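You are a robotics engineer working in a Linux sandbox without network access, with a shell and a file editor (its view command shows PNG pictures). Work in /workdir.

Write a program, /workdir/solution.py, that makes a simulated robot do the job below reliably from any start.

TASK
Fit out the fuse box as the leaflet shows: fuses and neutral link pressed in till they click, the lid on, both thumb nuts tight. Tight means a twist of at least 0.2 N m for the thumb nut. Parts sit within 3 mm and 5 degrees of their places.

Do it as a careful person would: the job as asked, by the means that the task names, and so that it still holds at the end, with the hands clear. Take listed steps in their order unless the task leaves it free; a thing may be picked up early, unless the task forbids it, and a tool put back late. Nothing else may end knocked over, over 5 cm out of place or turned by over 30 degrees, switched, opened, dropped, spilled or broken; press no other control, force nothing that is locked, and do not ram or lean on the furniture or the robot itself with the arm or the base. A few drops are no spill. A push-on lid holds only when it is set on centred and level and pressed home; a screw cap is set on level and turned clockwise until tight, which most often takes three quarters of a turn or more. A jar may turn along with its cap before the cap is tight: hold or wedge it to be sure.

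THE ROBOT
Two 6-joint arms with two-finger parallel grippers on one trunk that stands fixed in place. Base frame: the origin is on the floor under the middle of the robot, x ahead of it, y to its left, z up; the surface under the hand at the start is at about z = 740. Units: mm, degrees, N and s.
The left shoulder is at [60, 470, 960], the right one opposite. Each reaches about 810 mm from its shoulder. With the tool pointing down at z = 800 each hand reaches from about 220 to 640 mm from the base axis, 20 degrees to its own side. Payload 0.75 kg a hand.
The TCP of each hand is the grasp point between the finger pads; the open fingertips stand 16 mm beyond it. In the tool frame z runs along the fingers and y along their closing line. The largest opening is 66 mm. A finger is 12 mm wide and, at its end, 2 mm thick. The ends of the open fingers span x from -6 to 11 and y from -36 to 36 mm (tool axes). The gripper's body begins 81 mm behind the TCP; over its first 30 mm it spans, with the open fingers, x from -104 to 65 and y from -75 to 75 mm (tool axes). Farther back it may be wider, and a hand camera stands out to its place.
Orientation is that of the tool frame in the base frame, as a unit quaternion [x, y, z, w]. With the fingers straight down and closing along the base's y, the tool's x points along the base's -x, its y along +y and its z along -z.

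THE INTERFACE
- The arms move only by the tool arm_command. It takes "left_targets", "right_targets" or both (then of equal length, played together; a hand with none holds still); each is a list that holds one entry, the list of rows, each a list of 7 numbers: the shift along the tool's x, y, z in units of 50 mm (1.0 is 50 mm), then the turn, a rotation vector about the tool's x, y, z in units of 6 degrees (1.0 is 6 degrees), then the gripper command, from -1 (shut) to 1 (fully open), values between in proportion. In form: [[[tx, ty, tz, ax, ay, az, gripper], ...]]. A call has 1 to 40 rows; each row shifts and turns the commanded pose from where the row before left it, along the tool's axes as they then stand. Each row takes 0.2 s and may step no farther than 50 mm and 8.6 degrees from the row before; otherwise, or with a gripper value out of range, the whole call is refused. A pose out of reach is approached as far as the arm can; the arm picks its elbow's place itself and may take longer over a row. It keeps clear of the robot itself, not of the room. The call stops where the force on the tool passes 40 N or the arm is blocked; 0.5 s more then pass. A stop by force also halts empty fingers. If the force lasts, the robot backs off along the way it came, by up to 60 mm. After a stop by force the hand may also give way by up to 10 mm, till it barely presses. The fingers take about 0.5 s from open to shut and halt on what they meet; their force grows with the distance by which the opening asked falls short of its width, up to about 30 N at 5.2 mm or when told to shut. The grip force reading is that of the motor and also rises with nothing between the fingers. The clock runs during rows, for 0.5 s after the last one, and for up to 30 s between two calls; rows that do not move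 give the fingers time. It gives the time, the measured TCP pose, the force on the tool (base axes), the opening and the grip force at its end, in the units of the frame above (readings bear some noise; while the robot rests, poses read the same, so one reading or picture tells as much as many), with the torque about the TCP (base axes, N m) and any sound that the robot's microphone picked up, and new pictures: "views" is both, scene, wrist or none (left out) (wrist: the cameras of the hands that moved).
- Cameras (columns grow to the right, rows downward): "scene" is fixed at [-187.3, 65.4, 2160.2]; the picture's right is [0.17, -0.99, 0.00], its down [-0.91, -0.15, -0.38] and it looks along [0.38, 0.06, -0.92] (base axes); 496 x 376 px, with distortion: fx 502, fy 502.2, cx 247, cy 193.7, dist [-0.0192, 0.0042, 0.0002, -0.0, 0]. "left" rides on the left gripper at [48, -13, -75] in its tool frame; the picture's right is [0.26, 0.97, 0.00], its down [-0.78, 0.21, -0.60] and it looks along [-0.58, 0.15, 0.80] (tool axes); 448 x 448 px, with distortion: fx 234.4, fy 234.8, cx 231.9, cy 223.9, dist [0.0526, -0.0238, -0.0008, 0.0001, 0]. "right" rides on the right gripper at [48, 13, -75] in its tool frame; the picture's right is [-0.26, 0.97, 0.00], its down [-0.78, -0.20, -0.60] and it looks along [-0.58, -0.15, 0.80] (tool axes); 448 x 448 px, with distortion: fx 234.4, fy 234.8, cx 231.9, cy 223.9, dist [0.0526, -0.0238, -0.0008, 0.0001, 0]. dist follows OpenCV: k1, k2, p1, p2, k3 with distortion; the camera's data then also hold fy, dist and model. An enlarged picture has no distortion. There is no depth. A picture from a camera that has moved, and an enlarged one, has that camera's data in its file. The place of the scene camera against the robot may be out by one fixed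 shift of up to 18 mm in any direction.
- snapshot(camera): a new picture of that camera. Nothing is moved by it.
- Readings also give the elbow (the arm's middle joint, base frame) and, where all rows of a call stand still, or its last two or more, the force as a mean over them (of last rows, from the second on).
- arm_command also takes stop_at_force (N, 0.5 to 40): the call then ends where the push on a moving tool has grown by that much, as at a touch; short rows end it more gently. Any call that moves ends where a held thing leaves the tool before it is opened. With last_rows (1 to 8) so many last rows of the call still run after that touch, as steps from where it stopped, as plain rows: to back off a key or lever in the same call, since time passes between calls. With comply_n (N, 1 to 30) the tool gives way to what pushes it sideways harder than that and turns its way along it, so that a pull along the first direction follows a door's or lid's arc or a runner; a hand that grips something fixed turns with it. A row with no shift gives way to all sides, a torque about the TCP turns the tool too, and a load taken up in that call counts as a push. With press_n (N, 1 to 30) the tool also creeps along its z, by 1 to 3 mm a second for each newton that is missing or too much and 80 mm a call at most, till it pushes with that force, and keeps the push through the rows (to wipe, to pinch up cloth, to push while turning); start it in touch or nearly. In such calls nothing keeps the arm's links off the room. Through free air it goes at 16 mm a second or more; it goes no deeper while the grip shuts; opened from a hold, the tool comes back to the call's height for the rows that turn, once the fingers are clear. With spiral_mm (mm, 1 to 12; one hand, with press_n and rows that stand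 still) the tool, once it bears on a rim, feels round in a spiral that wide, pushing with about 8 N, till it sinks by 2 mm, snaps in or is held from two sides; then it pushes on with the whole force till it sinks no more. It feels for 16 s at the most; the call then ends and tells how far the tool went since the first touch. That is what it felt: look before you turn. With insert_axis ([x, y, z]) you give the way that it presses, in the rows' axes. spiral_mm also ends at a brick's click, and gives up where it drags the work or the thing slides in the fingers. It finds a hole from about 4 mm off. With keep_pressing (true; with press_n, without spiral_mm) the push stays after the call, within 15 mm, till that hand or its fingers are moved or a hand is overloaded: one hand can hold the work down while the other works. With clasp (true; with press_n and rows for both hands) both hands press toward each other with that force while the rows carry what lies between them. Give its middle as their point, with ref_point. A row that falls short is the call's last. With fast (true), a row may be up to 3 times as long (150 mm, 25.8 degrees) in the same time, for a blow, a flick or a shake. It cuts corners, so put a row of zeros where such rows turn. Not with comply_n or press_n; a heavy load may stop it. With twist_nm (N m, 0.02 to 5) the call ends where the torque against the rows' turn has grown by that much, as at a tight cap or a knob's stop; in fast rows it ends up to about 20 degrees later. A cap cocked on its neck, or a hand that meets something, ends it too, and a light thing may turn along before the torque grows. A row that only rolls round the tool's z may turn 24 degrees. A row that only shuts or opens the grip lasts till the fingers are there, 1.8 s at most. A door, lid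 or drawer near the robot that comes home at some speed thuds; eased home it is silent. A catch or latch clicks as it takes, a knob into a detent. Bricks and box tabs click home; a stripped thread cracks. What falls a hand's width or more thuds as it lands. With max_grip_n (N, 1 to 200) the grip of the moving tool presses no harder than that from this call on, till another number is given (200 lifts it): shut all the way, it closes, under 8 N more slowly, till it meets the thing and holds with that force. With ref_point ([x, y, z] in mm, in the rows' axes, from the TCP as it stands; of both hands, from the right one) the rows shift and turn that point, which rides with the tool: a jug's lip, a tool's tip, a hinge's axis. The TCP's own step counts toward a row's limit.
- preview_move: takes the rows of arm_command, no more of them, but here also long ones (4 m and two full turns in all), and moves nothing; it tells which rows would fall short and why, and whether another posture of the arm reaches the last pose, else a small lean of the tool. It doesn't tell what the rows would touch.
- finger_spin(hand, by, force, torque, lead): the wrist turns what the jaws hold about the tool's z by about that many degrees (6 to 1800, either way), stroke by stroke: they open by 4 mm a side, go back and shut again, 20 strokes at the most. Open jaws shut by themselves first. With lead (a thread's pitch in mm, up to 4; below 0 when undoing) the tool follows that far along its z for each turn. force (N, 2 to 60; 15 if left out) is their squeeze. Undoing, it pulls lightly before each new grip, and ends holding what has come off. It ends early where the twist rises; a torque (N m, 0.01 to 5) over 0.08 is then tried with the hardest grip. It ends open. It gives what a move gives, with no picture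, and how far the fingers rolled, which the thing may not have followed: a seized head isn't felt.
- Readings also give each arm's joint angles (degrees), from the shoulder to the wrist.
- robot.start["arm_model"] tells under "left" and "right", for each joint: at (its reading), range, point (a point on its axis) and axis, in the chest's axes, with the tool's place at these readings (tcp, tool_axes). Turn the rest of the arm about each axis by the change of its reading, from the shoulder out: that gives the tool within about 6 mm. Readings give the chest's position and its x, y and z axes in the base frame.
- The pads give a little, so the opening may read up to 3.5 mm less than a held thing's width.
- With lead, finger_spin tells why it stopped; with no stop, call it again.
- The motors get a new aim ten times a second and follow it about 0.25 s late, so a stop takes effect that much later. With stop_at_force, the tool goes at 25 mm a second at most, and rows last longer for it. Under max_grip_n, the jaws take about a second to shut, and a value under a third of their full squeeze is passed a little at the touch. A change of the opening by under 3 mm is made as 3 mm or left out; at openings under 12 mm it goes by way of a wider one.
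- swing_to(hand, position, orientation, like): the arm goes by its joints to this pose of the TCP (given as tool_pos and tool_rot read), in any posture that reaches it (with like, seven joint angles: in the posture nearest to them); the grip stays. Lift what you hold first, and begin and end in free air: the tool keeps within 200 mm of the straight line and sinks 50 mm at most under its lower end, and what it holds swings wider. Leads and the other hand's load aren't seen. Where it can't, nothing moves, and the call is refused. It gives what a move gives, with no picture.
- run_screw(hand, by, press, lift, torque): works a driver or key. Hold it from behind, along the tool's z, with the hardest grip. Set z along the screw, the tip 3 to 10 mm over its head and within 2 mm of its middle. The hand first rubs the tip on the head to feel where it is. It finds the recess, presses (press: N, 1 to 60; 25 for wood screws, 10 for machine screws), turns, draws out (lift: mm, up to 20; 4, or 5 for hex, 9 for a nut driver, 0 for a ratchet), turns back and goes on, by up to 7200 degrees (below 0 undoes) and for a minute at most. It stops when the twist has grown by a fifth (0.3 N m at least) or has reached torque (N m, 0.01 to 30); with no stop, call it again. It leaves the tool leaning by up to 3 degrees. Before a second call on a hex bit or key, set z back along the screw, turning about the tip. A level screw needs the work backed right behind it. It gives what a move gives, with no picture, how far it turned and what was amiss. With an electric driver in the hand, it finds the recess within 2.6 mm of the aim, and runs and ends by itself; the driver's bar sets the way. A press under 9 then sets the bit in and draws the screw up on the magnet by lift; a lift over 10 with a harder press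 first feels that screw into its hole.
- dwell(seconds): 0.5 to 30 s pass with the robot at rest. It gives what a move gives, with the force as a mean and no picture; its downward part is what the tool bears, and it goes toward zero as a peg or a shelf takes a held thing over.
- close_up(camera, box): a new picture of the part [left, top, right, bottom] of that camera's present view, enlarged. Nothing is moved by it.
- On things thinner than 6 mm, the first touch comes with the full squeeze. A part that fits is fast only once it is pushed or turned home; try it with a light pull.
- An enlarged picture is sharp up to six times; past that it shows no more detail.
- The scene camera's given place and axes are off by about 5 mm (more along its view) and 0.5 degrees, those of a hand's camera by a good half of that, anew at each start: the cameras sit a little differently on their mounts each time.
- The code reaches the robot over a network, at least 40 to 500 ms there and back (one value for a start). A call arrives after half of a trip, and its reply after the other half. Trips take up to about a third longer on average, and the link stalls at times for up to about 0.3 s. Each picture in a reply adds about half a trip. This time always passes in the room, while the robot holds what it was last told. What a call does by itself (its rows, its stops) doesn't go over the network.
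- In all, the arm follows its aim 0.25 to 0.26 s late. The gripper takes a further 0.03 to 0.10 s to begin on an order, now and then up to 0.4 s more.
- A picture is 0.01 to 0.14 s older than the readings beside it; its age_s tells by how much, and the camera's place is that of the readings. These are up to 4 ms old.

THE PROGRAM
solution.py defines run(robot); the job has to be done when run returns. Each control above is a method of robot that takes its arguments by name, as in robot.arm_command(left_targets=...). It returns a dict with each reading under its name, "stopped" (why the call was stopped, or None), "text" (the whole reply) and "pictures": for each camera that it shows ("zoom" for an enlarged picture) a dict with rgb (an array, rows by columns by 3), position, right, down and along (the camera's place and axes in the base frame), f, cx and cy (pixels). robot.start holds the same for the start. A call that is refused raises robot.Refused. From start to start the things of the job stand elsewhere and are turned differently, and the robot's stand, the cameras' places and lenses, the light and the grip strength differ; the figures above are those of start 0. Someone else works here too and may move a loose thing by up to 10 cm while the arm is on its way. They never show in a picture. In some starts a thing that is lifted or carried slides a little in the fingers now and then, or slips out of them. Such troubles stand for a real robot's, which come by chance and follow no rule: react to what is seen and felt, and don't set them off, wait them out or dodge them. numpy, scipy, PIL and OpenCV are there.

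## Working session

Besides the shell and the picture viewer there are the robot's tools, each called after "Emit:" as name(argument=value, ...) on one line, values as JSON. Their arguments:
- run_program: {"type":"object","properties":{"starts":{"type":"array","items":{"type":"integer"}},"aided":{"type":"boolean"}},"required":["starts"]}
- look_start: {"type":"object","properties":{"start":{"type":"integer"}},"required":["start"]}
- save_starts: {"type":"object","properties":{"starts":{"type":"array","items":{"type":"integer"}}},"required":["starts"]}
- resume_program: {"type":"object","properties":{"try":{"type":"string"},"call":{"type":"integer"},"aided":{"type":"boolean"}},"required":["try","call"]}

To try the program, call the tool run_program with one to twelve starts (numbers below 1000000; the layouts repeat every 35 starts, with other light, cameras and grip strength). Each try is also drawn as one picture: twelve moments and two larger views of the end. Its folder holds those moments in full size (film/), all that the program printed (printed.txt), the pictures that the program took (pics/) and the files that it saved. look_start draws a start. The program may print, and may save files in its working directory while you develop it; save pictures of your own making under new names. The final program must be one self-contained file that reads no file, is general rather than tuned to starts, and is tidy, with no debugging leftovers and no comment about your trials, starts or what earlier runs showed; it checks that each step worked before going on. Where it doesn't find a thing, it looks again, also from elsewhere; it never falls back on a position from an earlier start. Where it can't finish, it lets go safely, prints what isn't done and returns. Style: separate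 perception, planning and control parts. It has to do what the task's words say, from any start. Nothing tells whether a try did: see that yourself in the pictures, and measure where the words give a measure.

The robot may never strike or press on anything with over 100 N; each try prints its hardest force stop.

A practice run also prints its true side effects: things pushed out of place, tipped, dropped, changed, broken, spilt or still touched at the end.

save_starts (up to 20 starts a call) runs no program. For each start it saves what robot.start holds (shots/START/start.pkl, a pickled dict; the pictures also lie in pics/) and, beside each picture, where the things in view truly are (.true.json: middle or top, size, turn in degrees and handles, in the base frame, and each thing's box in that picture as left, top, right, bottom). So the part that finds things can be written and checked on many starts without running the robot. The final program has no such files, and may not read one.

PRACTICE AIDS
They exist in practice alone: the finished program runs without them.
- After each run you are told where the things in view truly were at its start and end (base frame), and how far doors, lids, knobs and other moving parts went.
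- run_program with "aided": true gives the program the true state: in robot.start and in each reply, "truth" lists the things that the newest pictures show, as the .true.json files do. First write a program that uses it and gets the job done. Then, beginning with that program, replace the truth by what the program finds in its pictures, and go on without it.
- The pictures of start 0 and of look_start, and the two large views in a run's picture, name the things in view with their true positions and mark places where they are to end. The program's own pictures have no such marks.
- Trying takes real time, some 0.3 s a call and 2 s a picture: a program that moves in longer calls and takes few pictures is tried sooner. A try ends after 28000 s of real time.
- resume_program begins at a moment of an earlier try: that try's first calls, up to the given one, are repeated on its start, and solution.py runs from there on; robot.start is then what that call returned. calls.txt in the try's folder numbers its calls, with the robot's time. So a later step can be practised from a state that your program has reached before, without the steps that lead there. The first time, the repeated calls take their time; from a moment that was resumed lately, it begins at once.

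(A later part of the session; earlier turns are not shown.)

```bash
cd /workdir; cat src/50_world.py src/40_kinematics.py
```

```text
# =====================================================================================
# Perception, third layer: one Kalman filter over the poses of tools, cameras and things.
# =====================================================================================

class Belief:
    """The joint covariance of the nudges by which all frames may be wrong."""

    def __init__(self):
        self.covariance = np.zeros((0, 0))
        self.frames = []

    def admit(self, frame, covariance):
        first = len(self.covariance)
        self.covariance = block_diag(self.covariance, covariance)
        self.frames.append(frame)
        return slice(first, len(self.covariance))

    def rewrite(self, rows, slopes, noise):
        """Replaces some of the errors by a linear function of all of them, plus fresh noise."""
        cross = slopes @ self.covariance
        self.covariance[rows], self.covariance[:, rows] = cross, cross.T
        self.covariance[rows, rows] = cross @ slopes.T + noise

    def learn(self, slopes, information, pull):
        """Takes in a measurement, in information form, of the nudge that slopes describes."""
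        cross = self.covariance @ slopes.T
        gain = cross @ np.linalg.inv(np.eye(6) + information @ slopes @ cross)
        narrowed = self.covariance - gain @ information @ cross.T
        self.covariance = (narrowed + narrowed.T) / 2
        for frame in self.frames:
            frame.correct(gain[frame.rows] @ pull)


class Frame:
    """A pose on a parent frame; without a parent it is given in the base frame."""

    def __init__(self, belief, local, covariance, parent=None):
        self.belief, self.local, self.parent = belief, local, parent
        self.rows = belief.admit(self, covariance)

    @property
    def pose(self):
        return self.local if self.parent is None else self.parent.pose @ self.local

    def slopes(self):
        """The nudge of the pose, in base axes, for each error in the belief."""
        J = np.zeros((6, len(self.belief.covariance)))
        if self.parent is None:
            J[:, self.rows] = np.eye(6)
            return J
        R = self.parent.pose[:3, :3]
        J[:, self.rows] = reframe(R)
        return J + lever(R @ self.local[:3, 3]) @ self.parent.slopes()

    def seen_from(self, other):
        """The pose in another frame, and its slopes."""
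        if other is None:
            return self.pose, self.slopes()
        A, B = other.pose, self.pose
        return inv(A) @ B, reframe(A[:3, :3].T) @ (self.slopes() - lever(B[:3, 3] - A[:3, 3]) @ other.slopes())

    def correct(self, change):
        self.local = nudge(self.local, change)

    def ride(self, parent):
        """Changes the parent and keeps the pose."""
        self.local, slopes = self.seen_from(parent)
        self.parent = parent
        self.belief.rewrite(self.rows, slopes, 0)

    def put(self, parent, local, covariance):
        """Forgets what was known and starts afresh."""
        self.parent, self.local = parent, local
        self.belief.rewrite(self.rows, np.zeros((6, len(self.belief.covariance))), covariance)

    def doubt(self, covariance):
        self.belief.covariance[self.rows, self.rows] += covariance


class Tool(Frame):
    """Where a hand truly is: the motors' readings with an offset for each joint, and a small remainder
    that changes from place to place."""

    REMAINDER = spread(1.0, 0.25)

    def __init__(self, belief, kinematics, posture):
        self.kinematics, self.posture, self.known_at = kinematics, posture, kinematics.forward(posture)
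        self.offsets, self.remainder = np.zeros(6), np.zeros(6)
        super().__init__(belief, None, block_diag(spread(0.6, 0.9, 1.2, 1.5, 2.5, 1.5), self.REMAINDER))

    @property
    def pose(self):
        return nudge(self.kinematics.forward(self.posture + self.offsets), self.remainder)

    def slopes(self):
        J = np.zeros((6, len(self.belief.covariance)))
        J[:, self.rows] = np.c_[self.kinematics.jacobian(self.posture + self.offsets), np.eye(6)]
        return J

    def correct(self, change):
        self.offsets, self.remainder = self.offsets + change[:6], self.remainder + change[6:]

    def doubt(self, covariance):
        super().doubt(block_diag(np.zeros((6, 6)), covariance))

    def read(self, posture):
        """Takes a new reading; the farther the hand has gone, the less is known of the remainder."""
        self.posture, T = posture, self.kinematics.forward(posture)
        distance = np.linalg.norm(between(self.known_at, T) * (1, 1, 1, 3, 3, 3))
        if distance > 10:
            kept = np.exp(-(distance / 130) ** 2)
            rows = slice(self.rows.start + 6, self.rows.stop)
            self.belief.rewrite(rows, kept * np.eye(len(self.belief.covariance))[rows], (1 - kept ** 2) * self.REMAINDER)
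            self.remainder, self.known_at = kept * self.remainder, T

    def reading_for(self, T):
        """The posture that the motors have to read for the hand to be truly at T."""
        return self.kinematics.inverse(nudge(T, -self.remainder)) - self.offsets


class Thing(Frame):
    def __init__(self, belief, kind):
        super().__init__(belief, np.eye(4), np.zeros((6, 6)))
        self.kind, self.shape = kind, kind.shape
        self.known, self.seat = False, None

    def rest(self):
        """Takes in that the thing lies on the table."""
        information = np.diag(np.square([0, 0, 1 / 0.3, 1 / 0.15, 1 / 0.15, 0]))
        self.belief.learn(self.slopes(), information, information @ between(self.pose, self.kind.settled(self.pose)))
        self.local = self.kind.settled(self.local)


SEARCH_ORDER = ([LEAFLET], [RACK], [BOX], [GREEN_COVER], [YELLOW_COVER], [LID], [LINK], [NUT] * 2, [FUSE] * 3,
                [WIDE_GROMMET, NARROW_GROMMET, NARROW_GROMMET])
SEEN, SURE, FEW_POINTS, SURPRISE = 0.4, 0.6, 25, 20.0


class World:
    def __init__(self):
        self.belief = Belief()
        self.groups = [[Thing(self.belief, kind) for kind in kinds] for kinds in SEARCH_ORDER]
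        self.things = sum(self.groups, []) + [Thing(self.belief, PARTITION) for _ in RACK_SLOTS]
        self.box, self.rack = self.all(BOX)[0], self.all(RACK)[0]
        self.overhead = Frame(self.belief, np.eye(4), np.zeros((6, 6)))
        self.table = None

    def all(self, kind):
        return [thing for thing in self.things if thing.kind is kind]

    def bodies(self, but=()):
        return [(thing.shape, thing.pose) for thing in self.things if thing.known and thing not in but]

    def match(self, view, camera, frame, shape, others, leeway=np.zeros((6, 6))):
        """Looks for a frame's shape in a picture. leeway is a covariance by which it may have moved."""
        guess, slopes = frame.seen_from(camera)
        own = slopes[:, frame.rows][:, :6]
        covariance = 2.5 * slopes @ self.belief.covariance @ slopes.T + own @ leeway @ own.T + spread(0.7, 0.5)
        into = inv(camera.pose)
        return search(view, shape, guess, covariance, [(other, into @ T) for other, T in others])

    def accept(self, view, camera, frame, shape, fit, allow=None):
        """Lets the filter learn from a fit, which can be no truer than the shape that was fitted. If the fit
        is a surprise, allow is called first, to widen the doubt that can explain it."""
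        middle = apply(fit.pose, shape.centre)
        distance, ray = np.linalg.norm(middle), unit(middle)
        flaw = 0.25 / shape.radius
        floor = spread(0.15 + 0.4 * distance / view.f, flaw / RAD)
        floor[:3, :3] += np.outer(ray, ray) * (flaw * distance) ** 2
        arm = lever(fit.pose[:3, 3] - middle)
        soften = np.linalg.inv(np.eye(6) + fit.information @ arm @ floor @ arm.T)
        guess, slopes = frame.seen_from(camera)
        information = soften @ fit.information
        pull = information @ between(guess, fit.pose) + soften @ fit.pull
        expected = information + information @ slopes @ self.belief.covariance @ slopes.T @ information
        if allow and pull @ np.linalg.solve(expected + 1e-6 * np.eye(6), pull) > SURPRISE:
            allow()
        self.belief.learn(slopes, information, pull)

    def locate(self, view, camera, thing, hands=(), leeway=None):
        """The best fit of a thing in a picture. With a leeway it is also sought where it may have shifted to."""
        others = self.bodies(but=[thing]) + list(hands)
        fit = self.match(view, camera, thing, thing.shape, others)
        if leeway is not None and fit.count >= FEW_POINTS and fit.support < SURE:
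            moved = self.match(view, camera, thing, thing.shape, others, leeway)
            if moved.count >= FEW_POINTS and moved.support > fit.support + 0.05:
                return moved
        return fit

    def update(self, view, camera, thing, fit, leeway=None):
        """Learns from a fit of a thing. A surprise is put down to the leeway, or for the box to the arm."""
        def allow():
            if thing is not self.box:
                thing.doubt(spread(2, 2) if leeway is None else leeway)
            elif camera.parent:
                camera.parent.doubt(spread(2, 0.5))

        self.accept(view, camera, thing, thing.shape, fit, allow)

    def observe(self, view, camera, thing, hands=(), leeway=None):
        """Updates a thing from a picture. True if it was seen, False if it is missing, None if it is out of
        sight. Without a leeway the thing is only a landmark, and is passed over unless it is clearly seen."""
        fit = self.locate(view, camera, thing, hands, leeway)
        if fit.count < FEW_POINTS:
            return None
        least = 0.75 * SEEN if thing is self.box else 1.3 * SEEN if leeway is None else SEEN
        if fit.support >= least:
            self.update(view, camera, thing, fit, leeway)
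        return fit.support >= least

    def recognise(self, view, camera, thing, hands, fit):
        """Seeks a loose thing afresh in a picture. Tells whether it lies otherwise than a doubtful fit says."""
        others = self.bodies(but=[thing])
        T = Finder(top_view([view])).find([thing.kind], others)[0]
        if T is None:
            return False
        into = inv(camera.pose)
        other = refine(view, thing.shape, into @ T, into @ T, spread(2, 2),
                       [(shape, into @ place) for shape, place in others + list(hands)])
        if other.count < FEW_POINTS or other.support < max(SEEN, fit.support + 0.08):
            return False
        self.spot(thing, camera, other.pose)
        return True

    def discover(self, top, camera):
        """Looks for the things that aren't known in a top view that was made from a camera's pictures."""
        finder = Finder(top)
        for group in self.groups:
            missing = [thing for thing in group if not thing.known]
            for thing, T in zip(missing, finder.find([t.kind for t in missing], self.bodies()) if missing else ()):
                if T is not None:
                    self.spot(thing, camera, inv(camera.pose) @ T)
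        return finder

    def spot(self, thing, camera, local):
        """Takes in a thing that was found on the table, at a pose in the camera's frame."""
        ray = unit(local[:3, 3])
        covariance = spread(1.5, 3.0)
        covariance[:3, :3] += np.outer(ray, ray) * 200.0 ** 2
        thing.put(camera, local, covariance)
        thing.ride(None)
        thing.rest()
        thing.known = True
        if thing is self.rack:
            for partition, y in zip(self.all(PARTITION), RACK_SLOTS):
                if not partition.known and partition.parent is None:
                    partition.put(thing, shift(0, y, 6), spread(1.5, 0.7, 0.3, 3, 0.3, 0.7))
                    partition.known = True


# =====================================================================================
# Kinematics of one arm, as its motors read it. All functions take stacks of postures.
# =====================================================================================

REAL_JOINTS = [0, 1, 3, 4, 5, 6]


def about(axis, degrees):
    """Stack of rotations about the y (1) or z (2) axis."""
    c, s = np.cos(degrees * RAD), np.sin(degrees * RAD)
    R = np.zeros(np.shape(degrees) + (3, 3))
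    i, j = (axis + 1) % 3, (axis + 2) % 3
    R[..., axis, axis], R[..., i, i], R[..., j, j], R[..., j, i], R[..., i, j] = 1, c, c, s, -s
    return R


class Kinematics:
    def __init__(self, start, side):
        model = start["arm_model"][side]
        points = np.array(model["point"])
        self.range = np.array(model["range"])[REAL_JOINTS]
        self.sense = np.sign(model["axis"][0][2])
        self.shoulder = points[1] + start["chest position"]
        upper = points[3] - points[1]
        self.upper = np.linalg.norm(upper)
        self.crank = np.degrees(np.arctan2(60, 300))
        self.fore = np.linalg.norm(points[5] - points[3])
        self.hand = np.linalg.norm(np.array(model["tcp"]) - points[5])

    def chain(self, q):
        """The elbow, the wrist, the tool's pose and the six joint axes."""
        q = np.asarray(q, float)
        base = about(2, self.sense * q[..., 0])
        fore = base @ about(1, q[..., 1] + q[..., 2])
        rolled = fore @ about(2, self.sense * q[..., 3])
        R = rolled @ about(1, q[..., 4]) @ about(2, self.sense * q[..., 5])
        elbow = self.shoulder + self.upper * (base @ about(1, q[..., 1] + self.crank))[..., 2]
        wrist = elbow + self.fore * fore[..., 2]
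        T = np.zeros(q.shape[:-1] + (4, 4))
        T[..., :3, :3], T[..., :3, 3], T[..., 3, 3] = R, wrist + self.hand * R[..., 2], 1
        axes = np.stack([self.sense * base[..., 2], base[..., 1], base[..., 1],
                         self.sense * fore[..., 2], rolled[..., 1], self.sense * R[..., 2]], axis=-2)
        return elbow, wrist, T, axes

    def forward(self, q):
        return self.chain(q)[2]

    def jacobian(self, q):
        """The tool's nudge for a degree of each joint."""
        elbow, wrist, T, axes = self.chain(q)
        points = np.array([self.shoulder, self.shoulder, elbow, wrist, wrist, wrist])
        return np.vstack([np.cross(axes, T[:3, 3] - points).T * RAD, axes.T])

    def weight(self, q):
        """Roughly the torque of the arm's own weight on each joint, in N m."""
        elbow, wrist, T, axes = self.chain(q)
        masses = ((0.3 * self.shoulder + 0.7 * elbow, 0.8, 1), ((elbow + wrist) / 2, 0.75, 2),
                  (apply(T, (-10, 0, -110)), 0.9, 5))
        points = np.array([self.shoulder, self.shoulder, elbow, wrist, wrist, wrist])
        return sum(np.cross(axes, place - points)[:, 2] * -0.00981 * mass * (np.arange(6) <= last)
                   for place, mass, last in masses)

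    def inverse(self, T):
        """Joint angles with the elbow up and the wrist bent down; NaN where the pose is out of reach."""
        R = T[..., :3, :3]
        x, y, z = np.moveaxis(T[..., :3, 3] - self.hand * R[..., 2] - self.shoulder, -1, 0)
        distance = np.sqrt(x * x + y * y + z * z)
        with np.errstate(invalid="ignore"):
            bend = np.arccos((distance ** 2 - self.upper ** 2 - self.fore ** 2) / (2 * self.upper * self.fore))
        lean = (np.arctan2(np.hypot(x, y), z)
                - np.arctan2(self.fore * np.sin(bend), self.upper + self.fore * np.cos(bend))) / RAD
        swing, slope = np.arctan2(y, x) / RAD, lean + bend / RAD
        W = np.swapaxes(about(2, swing) @ about(1, slope), -1, -2) @ R
        return np.stack([self.sense * swing, lean - self.crank, bend / RAD + self.crank,
                         self.sense * np.arctan2(W[..., 1, 2], W[..., 0, 2]) / RAD,
                         np.arccos(np.clip(W[..., 2, 2], -1, 1)) / RAD,
                         self.sense * np.arctan2(W[..., 2, 1], -W[..., 2, 0]) / RAD], axis=-1)
```

```bash
cd /workdir; cat src/55_planner.py
```

```text
# =====================================================================================
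# Planning: which hand takes a thing by which grip, where it puts it, and by what path.
# =====================================================================================

SIDES = ("left", "right")
DOWN = np.diag([-1.0, 1.0, -1.0])
MARGINS = np.array([1, 3, 6, 10, 16])
FINGER_COSTS, BODY_COSTS = np.array([np.inf, 5, 1.5, 0.3, 0, 0]), np.array([np.inf, np.inf, 12, 3, 1, 0])
MOVE_COST = 8.0


class Gripper:
    """The room that a gripper takes, in the tool's frame."""

    SECTIONS = ((16, -3, 10, 0, 2), (-25, -15, 18, 3, 18.5), (-52, -25, 30, 6, 26), (-81, -25, 30, 7, 26))
    BODY = [block((39, 58), 23, (-84, -65), FINGER), block((-48, 65), 75, (-150, -81), FINGER),
            block((-25, 30), 75, (-84, -71), FINGER),
            Solid([(x, y, z) for x, z in ((-40, -81), (-100, -92), (-118, -105), (-118, -145), (-40, -150))
                   for y in (-36, 36)], FINGER), block(50, 50, (-245, -150), FINGER)]

    def __init__(self):
        finger = self.fingers(0)
        self.finger = np.vstack([finger[0].skin(5), finger[1].skin(11), finger[2].skin(15)])
        body = np.vstack([solid.skin(22 if solid.points[:, 2].min() < -100 else 13) for solid in self.BODY])
        self.body = body[np.min([solid.distance(body) for solid in self.BODY], axis=0) > -1]

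    def fingers(self, gap):
        return [Solid([(x, s * (gap / 2 + y), z) for z, x0, x1, y0, y1 in pair for x in (x0, x1) for y in (y0, y1)], FINGER)
                for s in (1, -1) for pair in zip(self.SECTIONS, self.SECTIONS[1:])]

    def finger_points(self, gap):
        one = self.finger + (0, gap / 2, 0)
        return np.vstack([one, one * (1, -1, 1)])

    def points(self, gap):
        return np.vstack([self.finger_points(gap), self.body])

    def solids(self, gap):
        return self.fingers(gap) + self.BODY


GRIPPER = Gripper()


class Terrain:
    """The heights over the table of (solids, pose) pairs, widened by each of the margins."""

    CORNER, SIZE = np.array([-200.0, -1000.0]), np.array([1200, 2000])

    def __init__(self, bodies):
        self.heights = np.zeros(self.SIZE, np.int16)
        for solids, T in bodies:
            for solid in solids:
                self.draw(solid, shift(*-self.CORNER, -TABLE_Z) @ T)
        layers = [self.heights]
        for more in np.diff(MARGINS, prepend=0):
            layers.append(cv2.dilate(layers[-1], disc(more)) + np.int16(more))
        self.layers = np.stack(layers[1:], axis=-1).reshape(-1, len(MARGINS))

    def draw(self, solid, T):
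        corners = apply(T, solid.points)
        cells = np.clip(corners[:, :2].round().astype(np.int32), 0, self.SIZE - 1).astype(np.int32)
        low, high = cells.min(axis=0), cells.max(axis=0) + 1
        mask = cv2.fillConvexPoly(np.zeros(high - low, np.uint8), cv2.convexHull((cells - low)[:, ::-1].copy()), 1)
        x, y = np.ogrid[low[0]:high[0], low[1]:high[1]]
        top = np.full(mask.shape, corners[:, 2].max())
        for a, b, c, d in solid.planes @ inv(T):
            if c > 0.3:
                top = np.minimum(top, -(a * x + b * y + d) / c)
        window = self.heights[low[0]:high[0], low[1]:high[1]]
        window[:] = np.maximum(window, np.round(top) * mask)

    def level(self, poses, points):
        """For each pose, how many of the margins all of its points keep."""
        poses = np.reshape(shift(*-self.CORNER, -TABLE_Z) @ poses, (-1, 4, 4)).astype(np.float32)
        points, levels = np.c_[points, np.ones(len(points))].T.astype(np.float32), [np.zeros(0, int)]
        for first in range(0, len(poses), 500):
            x, y, z = (poses[first:first + 500, k] @ points for k in range(3))
            cells = (np.clip(x + 0.5, 0, self.SIZE[0] - 1).astype(np.int32) * self.SIZE[1]
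                     + np.clip(y + 0.5, 0, self.SIZE[1] - 1).astype(np.int32))
            levels.append((self.layers[cells] <= z[..., None]).all(axis=1).sum(axis=1))
        return np.concatenate(levels)

    def room(self, outline):
        """How far each cell is from the table's outline and from anything that stands on it."""
        table = cv2.fillConvexPoly(np.zeros(self.SIZE, np.uint8), (outline - self.CORNER)[:, ::-1].astype(np.int32), 1)
        return cv2.distanceTransform(table * (self.heights == 0), cv2.DIST_L2, 5)


def strain(q):
    """The cost of postures: it grows toward the ends of the joints' ranges and is infinite close to them."""
    values = np.stack([q[..., 1], -q[..., 1], -q[..., 2], q[..., 2], np.abs(q[..., 3]), -q[..., 4], q[..., 4],
                       np.abs(q[..., 5])], axis=-1)
    easy, limit = np.array([(50, 64), (70, 95), (-62, -33), (150, 168), (70, 150), (-32, -14), (105, 120), (125, 163)]).T
    share = np.maximum((values - easy) / (limit - easy), 0)
    return np.where(np.all(share <= 1, axis=-1), 4 * np.square(share).sum(axis=-1), np.inf)


class Move:
    """A hand carries a thing by a grip to a target pose: its seat, a place on the table, or one in the air,
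    where the other hand takes it over by the grip onward."""

    def __init__(self, cost, side, grip, target, final=False, onward=None):
        self.cost, self.side, self.grip, self.target, self.final, self.onward = cost, side, grip, target, final, onward


class Planner:
    def __init__(self, world, arms):
        self.world, self.arms = world, arms
        self.stands = [([block((-200, 118), 480, (-220, -115), FINGER), lathe(0, 0, ((-115, 100), (60, 100)), FINGER)],
                        pose(arm.shoulder)) for arm in arms.values()]

    def terrain(self, but=(), more=()):
        return Terrain([(shape.solids, T) for shape, T in self.world.bodies(but)] + self.stands + list(more))

    def tool_costs(self, side, tools, gaps, terrain, rise=40.0):
        """The cost of standing at tool poses, and of rising from them, with the fingers open by gaps."""
        arm = self.arms[side]
        costs = strain(arm.inverse(tools))
        costs[~np.isfinite(arm.inverse(shift(z=rise) @ tools)[:, 2])] = np.inf
        alive = np.isfinite(costs)
        costs[alive] += BODY_COSTS[terrain.level(tools[alive], GRIPPER.body)]
        for gap in np.unique(gaps):
            alive = np.isfinite(costs) & (gaps == gap)
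            costs[alive] += FINGER_COSTS[terrain.level(tools[alive], GRIPPER.finger_points(gap))]
        return costs

    def hold_costs(self, side, poses, grips, terrain, fitting=False):
        """The cost of holding a thing at each pose (rows) by each grip (columns)."""
        tools = np.asarray(poses)[:, None] @ np.array([grip.pose for grip in grips])
        lean = np.degrees(np.arccos(np.clip(-tools[..., 2, 2], -1, 1)))
        own = np.array([grip.cost if grip.fits or not fitting else np.inf for grip in grips])
        costs = np.where((np.abs(tools[..., 2, 1]) < 0.2) & (lean < 63), own + (1 + fitting) * (lean / 33) ** 2, np.inf)
        gaps = np.array([grip.to_leave if fitting else grip.to_take for grip in grips])
        alive = np.isfinite(costs)
        costs[alive] += self.tool_costs(side, tools[alive], np.broadcast_to(gaps, alive.shape)[alive], terrain)
        return costs

    def spare_places(self, kind, terrain, count=24):
        """Poses on free parts of the table, as near as may be to where both hands reach, and their costs."""
        spots = np.array(list(itertools.product(range(220, 620, 10), range(-400, 640, 10))))
        room = terrain.room(self.world.table)
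        lies = [turn(z=yaw) @ pose(-apply(rest, kind.shape.centre) * (1, 1, 0)) @ rest
                for rest, _ in kind.rests for yaw in range(0, 360, 30)]
        spare = []
        for lie in lies:
            cells = (spots - terrain.CORNER)[:, None] + 5 * np.unique(np.round(apply(lie, kind.hull)[:, :2] / 5), axis=0)
            spare.append(room[tuple(cells.astype(int).transpose(2, 0, 1))].min(axis=1))
        costs = np.where(np.array(spare) > 15, 35 / np.maximum(spare, 1), np.inf)
        order = costs.min(axis=0) + np.abs(spots[:, 1]) / 100 + np.abs(spots[:, 0] - 300) / 150
        poses, pose_costs = [], []
        for _ in range(count):
            best = np.argmin(order)
            if np.isfinite(order[best]):
                order[np.linalg.norm(spots - spots[best], axis=1) < 42] = np.inf
                for k in np.flatnonzero(np.isfinite(costs[:, best])):
                    poses.append(shift(*spots[best], TABLE_Z) @ lies[k])
                    pose_costs.append(costs[k, best])
        return np.reshape(poses, (-1, 4, 4)), np.array(pose_costs)

    def next_move(self, thing, seat, terrain, held=None, later=None):
        """The first move of the cheapest way to bring a thing to its seat, or None. held is the (side, grip)
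        by which it is held already; later is the terrain at the time of the last move, if that differs."""
        grips = thing.kind.grips
        goals = [self.world.box.pose @ seat.pose @ twin for twin in thing.kind.twins]

        def taking(ground):
            if held:
                return {side: np.array([0 if (side, grip) == held else np.inf for grip in grips]) for side in SIDES}
            return {side: self.hold_costs(side, [thing.pose], grips, ground)[0] for side in SIDES}

        later = later or terrain
        fits = {side: self.hold_costs(side, goals, grips, later, fitting=True) for side in SIDES}
        moves = self.cheapest(taking(later), fits, grips, goals, final=True)
        if not (moves and moves[0].cost < 2 * MOVE_COST):
            moves += (self.handover if thing.kind is PARTITION else self.relay)(thing.kind, taking(terrain), fits, later)
        return min(moves, key=lambda move: move.cost, default=None)

    @staticmethod
    def cheapest(takes, leaves, grips, targets, final=False):
        """The best move of each hand that has one, the cheapest first."""
        moves = []
        for side in SIDES:
            total = takes[side] + leaves[side] + MOVE_COST
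            if total.size and np.isfinite(total.min()):
                target, grip = np.unravel_index(total.argmin(), total.shape)
                moves.append(Move(total.min(), side, grips[grip], targets[target], final))
        return sorted(moves, key=lambda move: move.cost)

    def relay(self, kind, takes, fits, terrain):
        """Moves to a place on the table from which the seat is reached in one or two more."""
        places, place_costs = self.spare_places(kind, terrain)
        if not len(places):
            return []
        holds = {side: self.hold_costs(side, places, kind.grips, terrain) for side in SIDES}
        onward = {side: fits[side].min(axis=0) for side in SIDES}
        for _ in range(2):
            to_go = place_costs + MOVE_COST + np.min([(holds[side] + onward[side]).min(axis=1) for side in SIDES], axis=0)
            leaves = {side: holds[side] + to_go[:, None] for side in SIDES}
            onward = {side: np.minimum(onward[side], leaves[side].min(axis=0)) for side in SIDES}
        return self.cheapest(takes, leaves, kind.grips, places)

    def handover(self, kind, takes, fits, terrain):
        """Moves to a place in the air, where the other hand takes the thing over."""
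        places = np.array([shift(x, y, TABLE_Z + 150) @ turn(z=yaw) @ turn(y=pitch) for x in (260, 330) for y in (-50, 0, 50)
                           for yaw in range(0, 360, 30) for pitch in (-20, -10, 0, 10, 20)])
        holds = {side: self.hold_costs(side, places, kind.grips, terrain) for side in SIDES}
        ways = np.array([grip.pose[:3, 2] for grip in kind.grips])
        moves = []
        for giver, taker in (SIDES, SIDES[::-1]):
            ends = takes[giver][:, None] + fits[taker].min(axis=0) + np.where(ways @ ways.T < 0.35, 0, np.inf)
            pairs = np.argwhere(np.isfinite(ends))
            between_ends = holds[giver][:, pairs[:, 0]] + holds[taker][:, pairs[:, 1]]
            totals = ends[tuple(pairs.T)] + between_ends.min(axis=0) + 2 * MOVE_COST
            for k in np.argsort(totals)[:np.isfinite(totals).sum()]:
                first, second = (kind.grips[index] for index in pairs[k])
                if self.hands_apart(first, second):
                    moves.append(Move(totals[k], giver, first, places[between_ends[:, k].argmin()], onward=second))
                    break
        return moves

    @staticmethod
    def hands_apart(first, second):
        for one, other in ((first, second), (second, first)):
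            T = inv(other.pose) @ one.pose
            body, fingers = apply(T, GRIPPER.body), apply(T, GRIPPER.finger_points(one.to_take))
            if any(solid.distance(body).min() < 18 for solid in GRIPPER.BODY):
                return False
            if any(solid.distance(fingers).min() < 9 for solid in GRIPPER.solids(other.to_take)):
                return False
        return True

    def viewpoints(self, side, mount, point, distance, terrain):
        """Tool poses from which the hand's camera has a point above the fingers in its picture, the best first."""
        away = unit((point - self.arms[side].shoulder) * (1, 1, 0))
        sight = unit(mount[:3, 2] + 0.8 * EZ)
        tools, costs = [], []
        for outward, yaw, raised in itertools.product((0, 20, 40), range(0, 360, 30), (0, 15, 30)):
            R = rot(outward * np.cross(away, EZ)) @ rot(yaw * EZ) @ DOWN @ rot(raised * EY)
            tools.append(pose(point - R @ (mount[:3, 3] + distance * sight), R))
            costs.append((angle(R @ sight, -EZ) / 25) ** 2 + (angle(R[:, 2], -EZ) / 40) ** 2)
        tools = np.array(tools)
        costs = np.array(costs) + self.tool_costs(side, tools, np.full(len(tools), 66), terrain, 0)
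        costs[terrain.level(tools, GRIPPER.points(66)) < len(MARGINS)] = np.inf
        return tools[np.argsort(costs)[:np.isfinite(costs).sum()]]

    def raised(self, side, q, rise):
        """The posture with the tool higher by rise, and drawn toward the shoulder if need be."""
        arm = self.arms[side]
        T = arm.forward(q)
        inward = unit((arm.shoulder - T[:3, 3]) * (1, 1, 0))
        for pull in range(0, 200, 10) if rise > 0 else ():
            higher = arm.inverse(pose(pull * inward + rise * EZ) @ T)
            if higher[2] > min(q[2], 35) and higher[4] > 8 and np.abs(higher - q)[[3, 5]].max() < 70:
                return np.clip(higher, arm.range[:, 0] + 5, arm.range[:, 1] - 5)
        return q

    def path(self, side, first, last, points, terrain):
        """Postures, a row apart, that lead points on the tool clear of the terrain."""
        arm = self.arms[side]
        lowest = [apply(arm.forward(q), points)[:, 2].min() - TABLE_Z for q in (first, last)]
        needed = terrain.level(arm.forward(np.array([first, last])), points).min()
        best = (-1, None)
        far = np.linalg.norm((arm.forward(first) - arm.forward(last))[:2, 3]) > 60
        for height in (60 if far else 0, 90, 130, 170, 220, 300):
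            corners = [first, self.raised(side, first, height - lowest[0]), self.raised(side, last, height - lowest[1]), last]
            fine = np.vstack([np.linspace(a, b, 2 + int(4 * np.abs(b - a).max())) for a, b in zip(corners, corners[1:])])
            tools = arm.forward(fine)
            turns = Rotation.from_matrix(tools[:, :3, :3])
            rows = np.cumsum(np.r_[0, np.maximum(np.linalg.norm(np.diff(tools[:, :3, 3], axis=0), axis=1) / 36,
                                                 (turns[1:] * turns[:-1].inv()).magnitude() / RAD / 6.8)])
            level = terrain.level(tools[np.unique(np.searchsorted(rows, np.arange(0, rows[-1], 0.3)))], points).min(initial=needed)
            if level > best[0]:
                steps = np.r_[0.35, 0.7, np.ones(max(int(np.ceil(rows[-1])) - 2, 0)), 0.65, 0.3]
                marks = np.cumsum(steps) / steps.sum() * rows[-1]
                best = (level, np.array([np.interp(marks, rows, joint) for joint in fine.T]).T)
            if level >= needed:
                break
        return best[1]
```

```bash
cd /workdir; cat dev/s_nut.py; ls runs | tail -20; tail -60 runs/016_start8/dev.txt | cut -c1-220
```

```text
def cmd(rows, quiet=False, **k):
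    r = robot.arm_command(left_targets=[rows], **k)
    if not quiet: _say('q6', r['left_joint angles'][6], 'T', r['left_torque'], 'F', r['left_force'], 'pos', r['left_tool_pos'], 'gap', r['left_finger_gap'], r['left_gripper_force'], r.get('heard'), r['stopped'] and r['stopped'][:18],
         [(t['centre'][2], t['yaw']) for t in r.get('truth', []) if 'nut' in t['name'] and t['centre'][2] > 800])
    return r
r=cmd([[0,0,0,0,0,0,0.2]]*2+[[0,0,-0.05,0,0,0,0.2]]*2)
for stroke in range(10):
    back=(155-r['left_joint angles'][6])/14/6
    cmd([[0,0,0,0,0,0,0.2]]+[[0,0,0,0,0,-back,0.2]]*14+[[0,0,0,0,0,0,-1]],max_grip_n=12)
    r=cmd([[0,0,0,0,0,310/14/6,-1]]*14, twist_nm=0.1)
    if r['stopped']: break
back=(155-r['left_joint angles'][6])/14/6
cmd([[0,0,0,0,0,0,0.2]]+[[0,0,0,0,0,-back,0.2]]*14+[[0,0,0,0,0,0,-1]],max_grip_n=200)
for k in range(24):
    cmd([[0,0,0,0,0,0.5,-1]]*2 + [[0,0,0,0,0,0,-1]]*2)
r=cmd([[0,0,0,0,0,0,0.2]]*2+[[0,0,-0.2,0,0,0,0.2]]*2)
robot.snapshot(camera='left')
007_start2
007_start3
007_start5
007_start8
007_start9
008_start0
009_start0
010_start0
011_start0
011_start1
011_start2
011_start8
012_start0
013_start0
013_start1
013_start2
013_start8
014_start8
015_start8
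016_start8
  78     0s resumed /workdir/runs/013_start8/ck_78_201.5.pkl
  79     3s q6 -119.2 T [-0.14, -0.14, 0.03] F [1.1, -1.0, -3.6] pos [501.2, 242.3, 847.3] gap 39.3 0.1 None None [(845.0, 11.0)]
  80    10s q6 154.8 T [-0.04, 0.12, 0.02] F [2.3, -2.4, -1.0] pos [502.1, 241.0, 850.3] gap 24.5 10.1 None None [(845.0, 12.0)]
  81    19s q6 -154.7 T [-0.08, -0.07, 0.05] F [3.3, -1.3, 0.0] pos [501.6, 240.2, 849.8] gap 24.5 9.6 None None [(844.0, 64.0)]
  82    25s q6 154.6 T [0.02, 0.21, 0.01] F [2.3, -1.7, -1.4] pos [501.3, 241.6, 850.6] gap 25.2 9.6 None None [(844.0, 64.0)]
  83    30s q6 -154.9 T [0.0, -0.12, 0.02] F [-0.4, 0.2, 0.3] pos [501.6, 240.1, 850.3] gap 24.5 9.4 None None [(844.0, 111.0)]
  84    38s q6 154.5 T [-0.09, -0.22, 0.07] F [-2.1, 0.4, 0.2] pos [502.0, 241.0, 851.1] gap 25.2 9.9 None None [(844.0, 110.0)]
  85    45s q6 -154.5 T [-0.16, -0.14, 0.09] F [1.3, -0.4, -0.4] pos [501.8, 240.1, 850.3] gap 24.8 9.4 None None [(843.0, 160.0)]
  86    50s q6 154.1 T [0.03, 0.21, -0.01] F [2.1, -0.9, -0.9] pos [501.7, 241.1, 851.2] gap 25.8 9.8 None None [(843.0, 160.0)]
  87    57s q6 -155.3 T [-0.15, -0.18, 0.04] F [-5.1, 1.4, -1.2] pos [501.4, 240.3, 850.9] gap 25.8 9.8 None None [(842.0, -150.0)]
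  88    62s q6 154.4 T [0.03, 0.09, 0.02] F [4.0, -2.3, 0.1] pos [502.5, 240.1, 852.4] gap 26.2 10.0 None None [(842.0, -150.0)]
  89    70s q6 -155.0 T [-0.04, -0.07, 0.09] F [3.2, -2.4, 0.1] pos [502.6, 240.2, 851.9] gap 26.2 9.7 None None [(841.0, -99.0)]
  90    76s q6 154.4 T [-0.04, 0.14, 0.01] F [3.5, -2.0, -0.3] pos [502.5, 240.2, 852.1] gap 26.4 9.6 None None [(841.0, -100.0)]
  91    84s q6 -154.8 T [-0.02, 0.15, 0.07] F [3.9, -2.3, 0.7] pos [502.3, 240.4, 851.2] gap 26.4 9.9 None None [(840.0, -48.0)]
  92    89s q6 154.2 T [-0.15, -0.12, 0.03] F [-2.2, 1.4, -0.2] pos [502.4, 240.5, 852.3] gap 26.2 9.6 None None [(840.0, -48.0)]
  93    92s q6 58.4 T [-0.12, -0.13, -0.06] F [-3.7, 1.5, -0.2] pos [503.0, 240.8, 853.1] gap 24.8 8.3 None stopped in row 5 ( [(840.0, -124.0)]
  94    96s q6 154.9 T [-0.02, 0.14, -0.01] F [2.3, -2.7, 1.0] pos [502.7, 239.9, 852.8] gap 24.1 33.3 None None [(840.0, -124.0)]
  95    99s q6 151.1 T [-0.03, -0.15, 0.28] F [-4.0, 0.3, -0.8] pos [502.7, 239.9, 852.8] gap 24.0 32.9 None None [(840.0, -125.0)]
  96   102s q6 145.7 T [-0.03, -0.24, 0.35] F [-4.3, 0.1, 0.7] pos [502.8, 239.8, 852.9] gap 24.0 32.7 None None [(840.0, -129.0)]
  97   104s q6 140.3 T [0.14, 0.11, 0.42] F [2.3, -2.4, 1.2] pos [502.8, 239.9, 852.8] gap 24.0 33.1 None None [(840.0, -134.0)]
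  98   107s q6 134.6 T [0.19, 0.18, 0.54] F [2.9, -2.8, 0.4] pos [502.8, 239.8, 852.9] gap 24.1 32.5 None None [(840.0, -138.0)]
  99   112s q6 129.0 T [0.25, 0.15, 0.63] F [2.4, -2.4, 0.2] pos [502.8, 239.7, 852.9] gap 24.1 32.9 None None [(840.0, -142.0)]
 100   115s q6 122.9 T [0.15, 0.02, 0.61] F [0.5, -2.2, 0.3] pos [502.7, 239.0, 852.7] gap 24.7 33.2 None None [(840.0, -145.0)]
 101   118s q6 116.7 T [0.16, 0.27, 0.51] F [4.7, -4.9, -0.6] pos [502.5, 237.7, 852.7] gap 25.2 33.3 None None [(840.0, -146.0)]
 102   121s q6 109.7 T [-0.35, -0.34, 0.43] F [-5.1, 1.1, 0.2] pos [501.9, 236.4, 852.9] gap 25.2 33.0 None None [(840.0, -146.0)]
 103   125s q6 105.9 T [-0.01, -0.01, 0.78] F [-1.2, -2.0, 1.2] pos [501.7, 236.3, 852.8] gap 25.2 32.8 None None [(840.0, -150.0)]
 104   128s q6 100.8 T [-0.18, -0.2, 0.87] F [-0.4, -3.5, -0.2] pos [501.4, 235.8, 852.9] gap 25.2 33.6 None None [(840.0, -154.0)]
 105   130s q6 91.6 T [-0.07, -0.19, 0.4] F [-6.6, 1.2, 1.2] pos [498.9, 234.6, 853.0] gap 24.0 33.6 None None [(840.0, -154.0)]
 106   133s q6 85.6 T [0.14, -0.23, 0.38] F [-2.9, -0.8, 5.4] pos [498.1, 233.9, 852.6] gap 23.5 33.3 None None [(840.0, -154.0)]
 107   136s q6 80.7 T [-0.26, -0.15, 0.55] F [-8.7, 1.8, 3.2] pos [496.7, 233.3, 852.8] gap 23.1 33.5 None None [(840.0, -154.0)]
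 108   139s q6 73.3 T [0.08, -0.1, 0.1] F [-6.2, -0.2, 6.7] pos [495.2, 233.0, 852.3] gap 22.4 32.3 None None [(840.0, -155.0)]
 109   142s q6 66.3 T [0.18, -0.03, 0.17] F [-9.1, 1.2, 7.6] pos [493.0, 233.2, 852.2] gap 20.1 33.2 None None [(840.0, -155.0)]
 110   145s q6 60.6 T [0.14, 0.07, 0.23] F [-12.8, 2.1, 8.7] pos [491.8, 233.7, 852.3] gap 18.5 32.8 None None [(840.0, -155.0)]
 111   148s q6 55.2 T [0.06, -0.18, 0.39] F [-13.2, 3.2, 9.7] pos [490.4, 233.9, 852.3] gap 17.3 33.1 None None [(840.0, -155.0)]
 112   151s q6 49.8 T [0.04, -0.22, 0.41] F [-18.9, 5.6, 7.5] pos [489.0, 234.3, 852.4] gap 16.7 32.8 None None [(840.0, -155.0)]
 113   154s q6 43.0 T [-0.01, -0.09, 0.29] F [-19.0, 6.9, 14.0] pos [487.6, 236.2, 852.5] gap 13.4 32.8 None None [(840.0, -155.0)]
 114   157s q6 37.0 T [0.02, -0.04, 0.36] F [-19.8, 7.2, 13.9] pos [486.3, 237.8, 852.4] gap 11.2 33.4 None None [(840.0, -155.0)]
 115   161s q6 31.3 T [-0.1, -0.1, 0.46] F [-24.3, 9.3, 17.0] pos [485.6, 239.0, 852.4] gap 9.7 33.2 None None [(840.0, -155.0)]
 116   164s q6 25.6 T [-0.08, -0.08, 0.46] F [-25.2, 11.1, 18.1] pos [485.0, 240.1, 852.7] gap 8.5 33.6 None None [(840.0, -155.0)]
 117   167s q6 18.0 T [-0.16, 0.0, 0.19] F [-28.5, 12.9, 18.9] pos [485.0, 244.1, 852.6] gap 2.4 32.2 None None [(840.0, -155.0)]
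 118   170s q6 12.6 T [0.03, 0.1, 0.02] F [2.7, -1.5, 6.7] pos [484.2, 246.4, 853.2] gap 0.0 26.0 None stopped in row 4 ( [(840.0, -155.0)]
 119   173s q6 12.6 T [-0.12, -0.14, 0.0] F [0.3, 0.7, -5.2] pos [484.1, 247.0, 861.5] gap 40.0 0.0 None None [(840.0, -155.0)]
```

```bash
cd /workdir; grep -n "FIT" runs/014_start8/dev.txt | cut -c1-200; sed -n '/FIT left far/,$p' runs/014_start8/dev.txt | head -60 | cut -c1-250; cat dev/f2.py | head -60
```

```text
16:  89    37s FIT left far thumb nut lean 0 q [26.8 36.3 77.   2.  67.2 28.3] offsets [ 0.9 -0.4  0.6 -1.8 -0.7 -1.2]
88: 145   225s FIT left near thumb nut lean 0 q [  54.7   35.7   77.8    2.    66.8 -123.8] offsets [ 0.9 -0.3  0.4 -1.8 -0.6 -1.2]
  89    37s FIT left far thumb nut lean 0 q [26.8 36.3 77.   2.  67.2 28.3] offsets [ 0.9 -0.4  0.6 -1.8 -0.7 -1.2]
  89    37s   screw_on left
  89    37s   hover left
  90    45s     l rows 25 at [500.5 237.7 875. ] miss [-1.3  0.3 -0.4  0.1  0.  -0.2] F [ 1.1  0.2 -0.1] gap 25.3  
  91    47s       see  fuse box#2         sup 0.35 n 900 d [-1.6 -1.   0.   0.   0.1 -0. ]
  91    47s       see  thumb nut#7        sup 0.81 n 104 d [-0.2 -0.2 -0.3 -0.8 -2.1  0.1]
  92    52s     l rows  3 at [502.7 236.5 861.8] miss [ 0.1 -0.7 -0.   0.1  0.1 -0.1] F [-1.  -0.5 -0.6] gap 25.3  
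  93    54s       see  fuse box#2         sup 0.36 n 900 d [-0.5 -0.2 -0.2 -0.  -0.   0. ]
  93    54s       see  thumb nut#7        sup 0.80 n 106 d [-0.  -0.  -0.1 -0.2 -0.5  0.1]
  94    57s     l rows  1 at [502.5 237.6 861.8] miss [-0.1  0.4  0.9 -0.  -0.1  0.1] F [-2.2  0.7 -1. ] gap 25.3  
  95    61s     l rows  5 at [501.5 236.7 855. ] miss [-1.1 -0.4  2.1  0.  -0.2 -0.2] F [-1.3  0.3  4.6] gap 25.3 push [-0. -0. -2.] 
  96    68s     roll 320 True at [502.2 238.5 854.7] q6 -159.3 T -0.02 gap 24.7 [-3.5, 2.1, 0.9] None None [([503.0, 240.0, 847.0], -68.0)]
  97    72s     l rows  4 at [504.2 237.2 856.6] miss [ 2.1 -1.2  1.9 -0.3 -0.4 -0.1] F [ 6.5 -3.9 -2.8] gap 24.7 push [0. 0. 9.] 
  98    75s     l rows  3 at [502.4 238.5 853.4] miss [ 0.3  0.  -1.3 -0.1  0.   0.3] F [ 4.7 -2.2  0. ] gap 24.3 push [0. 0. 0.] 
  98    75s   release left
 100    81s     roll -319 True at [501.4 237.5 853.6] q6 159.5 T -0.02 gap 41.1 [2.7, -1.1, -0.1] None None [([503.0, 240.0, 846.0], -70.0)]
 101    82s     l rows  1 at [501.3 236.6 848. ] miss [-0.7 -0.4 -2.   0.1  0.   0.1] F [ 2.4 -1.2 -1.2] gap 41.1  
 102    84s    shut 22.4
 103    90s     roll 320 False at [502.2 239.3 847.3] q6 -95.2 T 0.04 gap 22.3 [-2.7, 1.0, -0.1] stopped in row 12 (left hand): the torque grew by the amount asked; the commanded pose is now the measured one None [([503.0, 240.0, 845.0], 35.0)]
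 105    96s     roll 2 True at [502.1 239.3 847.4] q6 -96.5 T -0.11 gap 22.3 [2.8, -2.3, -0.7] None None [([503.0, 240.0, 845.0], 34.0)]
 106   100s     roll 2 True at [502.1 239.3 847.4] q6 -98.7 T -0.10 gap 22.3 [4.0, -3.3, 0.6] None None [([503.0, 240.0, 845.0], 31.0)]
 107   103s     roll 2 True at [502.1 239.3 847.4] q6 -100.5 T -0.07 gap 22.3 [3.9, -2.6, 0.4] None None [([503.0, 240.0, 845.0], 29.0)]
 108   107s     roll 2 True at [502.2 239.3 847.4] q6 -102.5 T -0.13 gap 22.3 [4.5, -2.9, -0.8] None None [([503.0, 240.0, 845.0], 27.0)]
 109   110s     roll 2 True at [502.2 239.3 847.4] q6 -104.4 T -0.12 gap 22.3 [4.7, -2.3, 0.0] None None [([503.0, 240.0, 845.0], 25.0)]
 110   114s     roll 2 True at [502.3 239.2 847.4] q6 -106.5 T -0.14 gap 22.3 [3.7, -2.8, -0.4] None None [([503.0, 240.0, 845.0], 23.0)]
 111   117s     roll 2 True at [502.3 239.2 847.4] q6 -108.3 T -0.12 gap 22.3 [2.3, -1.4, 0.3] None None [([503.0, 240.0, 845.0], 21.0)]
 112   121s     roll 2 True at [502.3 239.2 847.3] q6 -110.3 T -0.11 gap 22.3 [2.9, -2.3, 0.2] None None [([503.0, 240.0, 845.0], 19.0)]
 113   124s     roll 2 True at [502.4 239.2 847.3] q6 -112.0 T -0.21 gap 22.3 [3.1, -2.2, 0.0] None None [([503.0, 240.0, 845.0], 18.0)]
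 114   127s     roll 2 True at [502.4 239.1 847.4] q6 -114.1 T -0.20 gap 22.3 [3.7, -1.9, 0.2] None None [([503.0, 240.0, 845.0], 15.0)]
 115   132s     roll 2 True at [502.4 239.1 847.4] q6 -116.5 T -0.19 gap 22.3 [3.3, -1.9, 0.1] None None [([503.0, 240.0, 845.0], 13.0)]
 116   136s     roll 2 True at [502.4 239.1 847.4] q6 -118.3 T -0.21 gap 22.3 [3.8, -2.4, 0.8] None None [([503.0, 240.0, 845.0], 11.0)]
 116   136s   release left
 117   138s   withdraw left
 118   140s     l rows  5 at [503.2 239.  881.8] miss [ 0.8 -0.3 -0.7  0.   0.1 -0.1] F [ 3.  -1.  -1.3] gap 34.3  
 119   141s       see  fuse box#2         sup 0.42 n 525 d [ 0.9 -0.7  0.3 -0.1 -0.1 -0. ]
 119   141s       see  thumb nut#7        sup 0.81 n 122 d [ 0.7 -3.2  0.   0.9 -2.   0.1]
 120   144s TAKE right thumb nut#8 [ 441.5 -280.2  750. ] width 27 lean -15 q [  20.4   35.1  100.2   18.3   47.2 -109.5]
 120   144s   park left
 121   150s     l rows 23 at [ 220.9  757.5 1100.7] miss [ 0.5 -2.2  0.6  0.1  0.1  0.1] F [ 0.1 -0.2 -1.4] gap 34.3  
 122   155s     r rows 26 at [ 447.1 -292.7  846.7] miss [-1.8  0.6  2.2  0.4  0.   0.1] F [-4.1 -0.9 -0.8] gap 40.6  
 123   157s       see  fuse box#2         sup 0.49 n 423 d [ 0.2  0.1  1.2  0.  -0.  -0.1]
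 123   157s       see  thumb nut#8        sup 0.77 n 125 d [ 0.3 -0.4 -1.8  0.1  0.1 -0.1]
 124   159s     r rows  6 at [ 443.4 -281.3  786.3] miss [ 1.6  0.3  1.   0.2 -0.2 -0.2] F [ 4.5  1.  -1.9] gap 40.6  
 125   160s       see  fuse box#2         sup 0.42 n 317 d [-0.  -0.1 -1.9  0.  -0.1  0. ]
 125   161s       see  thumb nut#8        sup 0.74 n 125 d [ 0.1  1.6 -1.   0.   0.  -0.1]
 126   163s     r rows  1 at [ 441.8 -280.4  786.5] miss [ 0.1  0.8  1.1  0.3  0.1 -0.1] F [ 1.3  0.9 -0.5] gap 40.6  
 127   165s     r rows  5 at [ 441.  -281.   766.1] miss [-0.6  0.2 -0.1  0.1  0.2 -0.2] F [-4.6 -2.1  0.4] gap 40.6  
 128   167s    shut 24.0
 128   167s   withdraw right
 129   170s     r rows  3 at [ 440.4 -281.3  785.4] miss [-0.8 -0.4 -0.8 -0.   0.2  0.1] F [-2.7 -0.1 -0.3] gap 24.0  
 129   170s   put_down right
 130   179s     r rows 27 at [289.1  41.5 796.5] miss [-0.9  1.4  0.9  0.2 -0.4  0.2] F [ 2.1  4.3 -2.3] gap 24.0  
 131   181s       see  fuse box#2         sup 0.49 n 166 d [ 1.1 -0.9 -0.8 -0.4  0.4 -0.3]
 131   181s       see  thumb nut#8        sup 0.65 n  89 d [ 0.8  0.1  0.3  1.4  1.9 -0. ]
 132   187s     r rows  5 at [287.3  41.4 772.4] miss [-1.1  1.   0.6  0.3 -0.2 -0.1] F [ 0.1 -0.9 -2. ] gap 24.0  
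 133   192s     r rows  5 at [288.5  43.4 766. ] miss [ 0.1  3.   3.8  0.5 -0.3  0.1] F [0.7 2.8 0.7] gap 24.0 push [0. 0. 0.] 
 133   192s   release right
 134   194s   withdraw right
 135   196s     r rows  4 at [289.   43.5 792.9] miss [ 0.7  1.   2.1  0.4 -0.2 -0. ] F [ 0.8 -0.9 -0.4] gap 41.0  
 136   197s TAKE left thumb nut#8 [290.3  43.2 750.1] width 27 lean 0 q [60.7 42.5 84.4  1.8 53.5 62.9]
from refit import *
C=cases(['011_start0','011_start2','011_start8'],460)
def run(name,make,p,free,reaches=(6,4,3,2,2),sel=lambda c:True):
    cs=[c for c in C if c['name']==name and sel(c)]; cen=kinds[name].shape.centre
    obs=[dict(view=c['view'],g=i,others=c['others']) for i,c in enumerate(cs)]
    pri={}
    for i,c in enumerate(cs):
        T=c['fit'].copy(); T[:3,3]+=c['truth']-apply(T,cen); pri[i]=(T,spread(0.12,0.3))
    print(name,len(cs)); return bundle(make,p,free,obs,[c['fit'] for c in cs],pri,reaches)
def lid(p):
    top=p['top']
    solids=[block(p['X'],p['Y'],(0,top),SMOKE,0.5),block(p['hx'],p['hy'],(top,p['ht']),WHITE)]
    for radius,lift,colour in((p['r1'],0.1,(65,65,60)),(p['r2'],0.2,(215,195,45))):
        corners=[(radius,0),(-radius/2,p['k']*radius),(-radius/2,-p['k']*radius)]
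        solids.append(prism(np.array(corners)-(p['tx'],0),(top,top+lift),colour,2.0))
    for x,y in POSTS:
        solids+=[lathe(x,y,((top,7.5),(top+0.1,7.5)),(200,202,200),1.5),lathe(x,y,((top,4.5),(top+0.2,4.5)),(120,130,140),2.0,16)]
    return Shape(solids,1.6)
p=dict(top=52,X=95,Y=106,hx=7.8,hy=35,ht=76,r1=24.1,r2=18.8,k=0.81,tx=50.9)
p,poses=run('lid',lid,p,['hx','hy','r1','r2','tx'])
cs=[c for c in C if c['name']=='lid']
grid([overlay(c['view'],[(lid(p),T)],1.6,1.1,others=c['others']) for c,T in list(zip(cs,poses))[-4:]],2)
def gr(p):
    flange=((p['w'],0),(p['w'],p['h']),(p['c'],p['h']),(p['g'],p['h']-2.5),(p['g'],2.5),(p['c'],0))
    solids=[bar((-p['L'],p['L']),[(s*y,z) for y,z in flange],BLACK) for s in SIGNS]
    return Shape([*solids,block(p['core'],p['g']-0.05,(0,p['h']),BLACK)],1.0)
run('narrow grommet',gr,dict(w=8.95,h=25.5,c=3.55,g=2.6,L=19,core=14),['w','h','c','g','L','core'],(3,2,2),lambda c:np.linalg.norm(c['truth'])<200)
```

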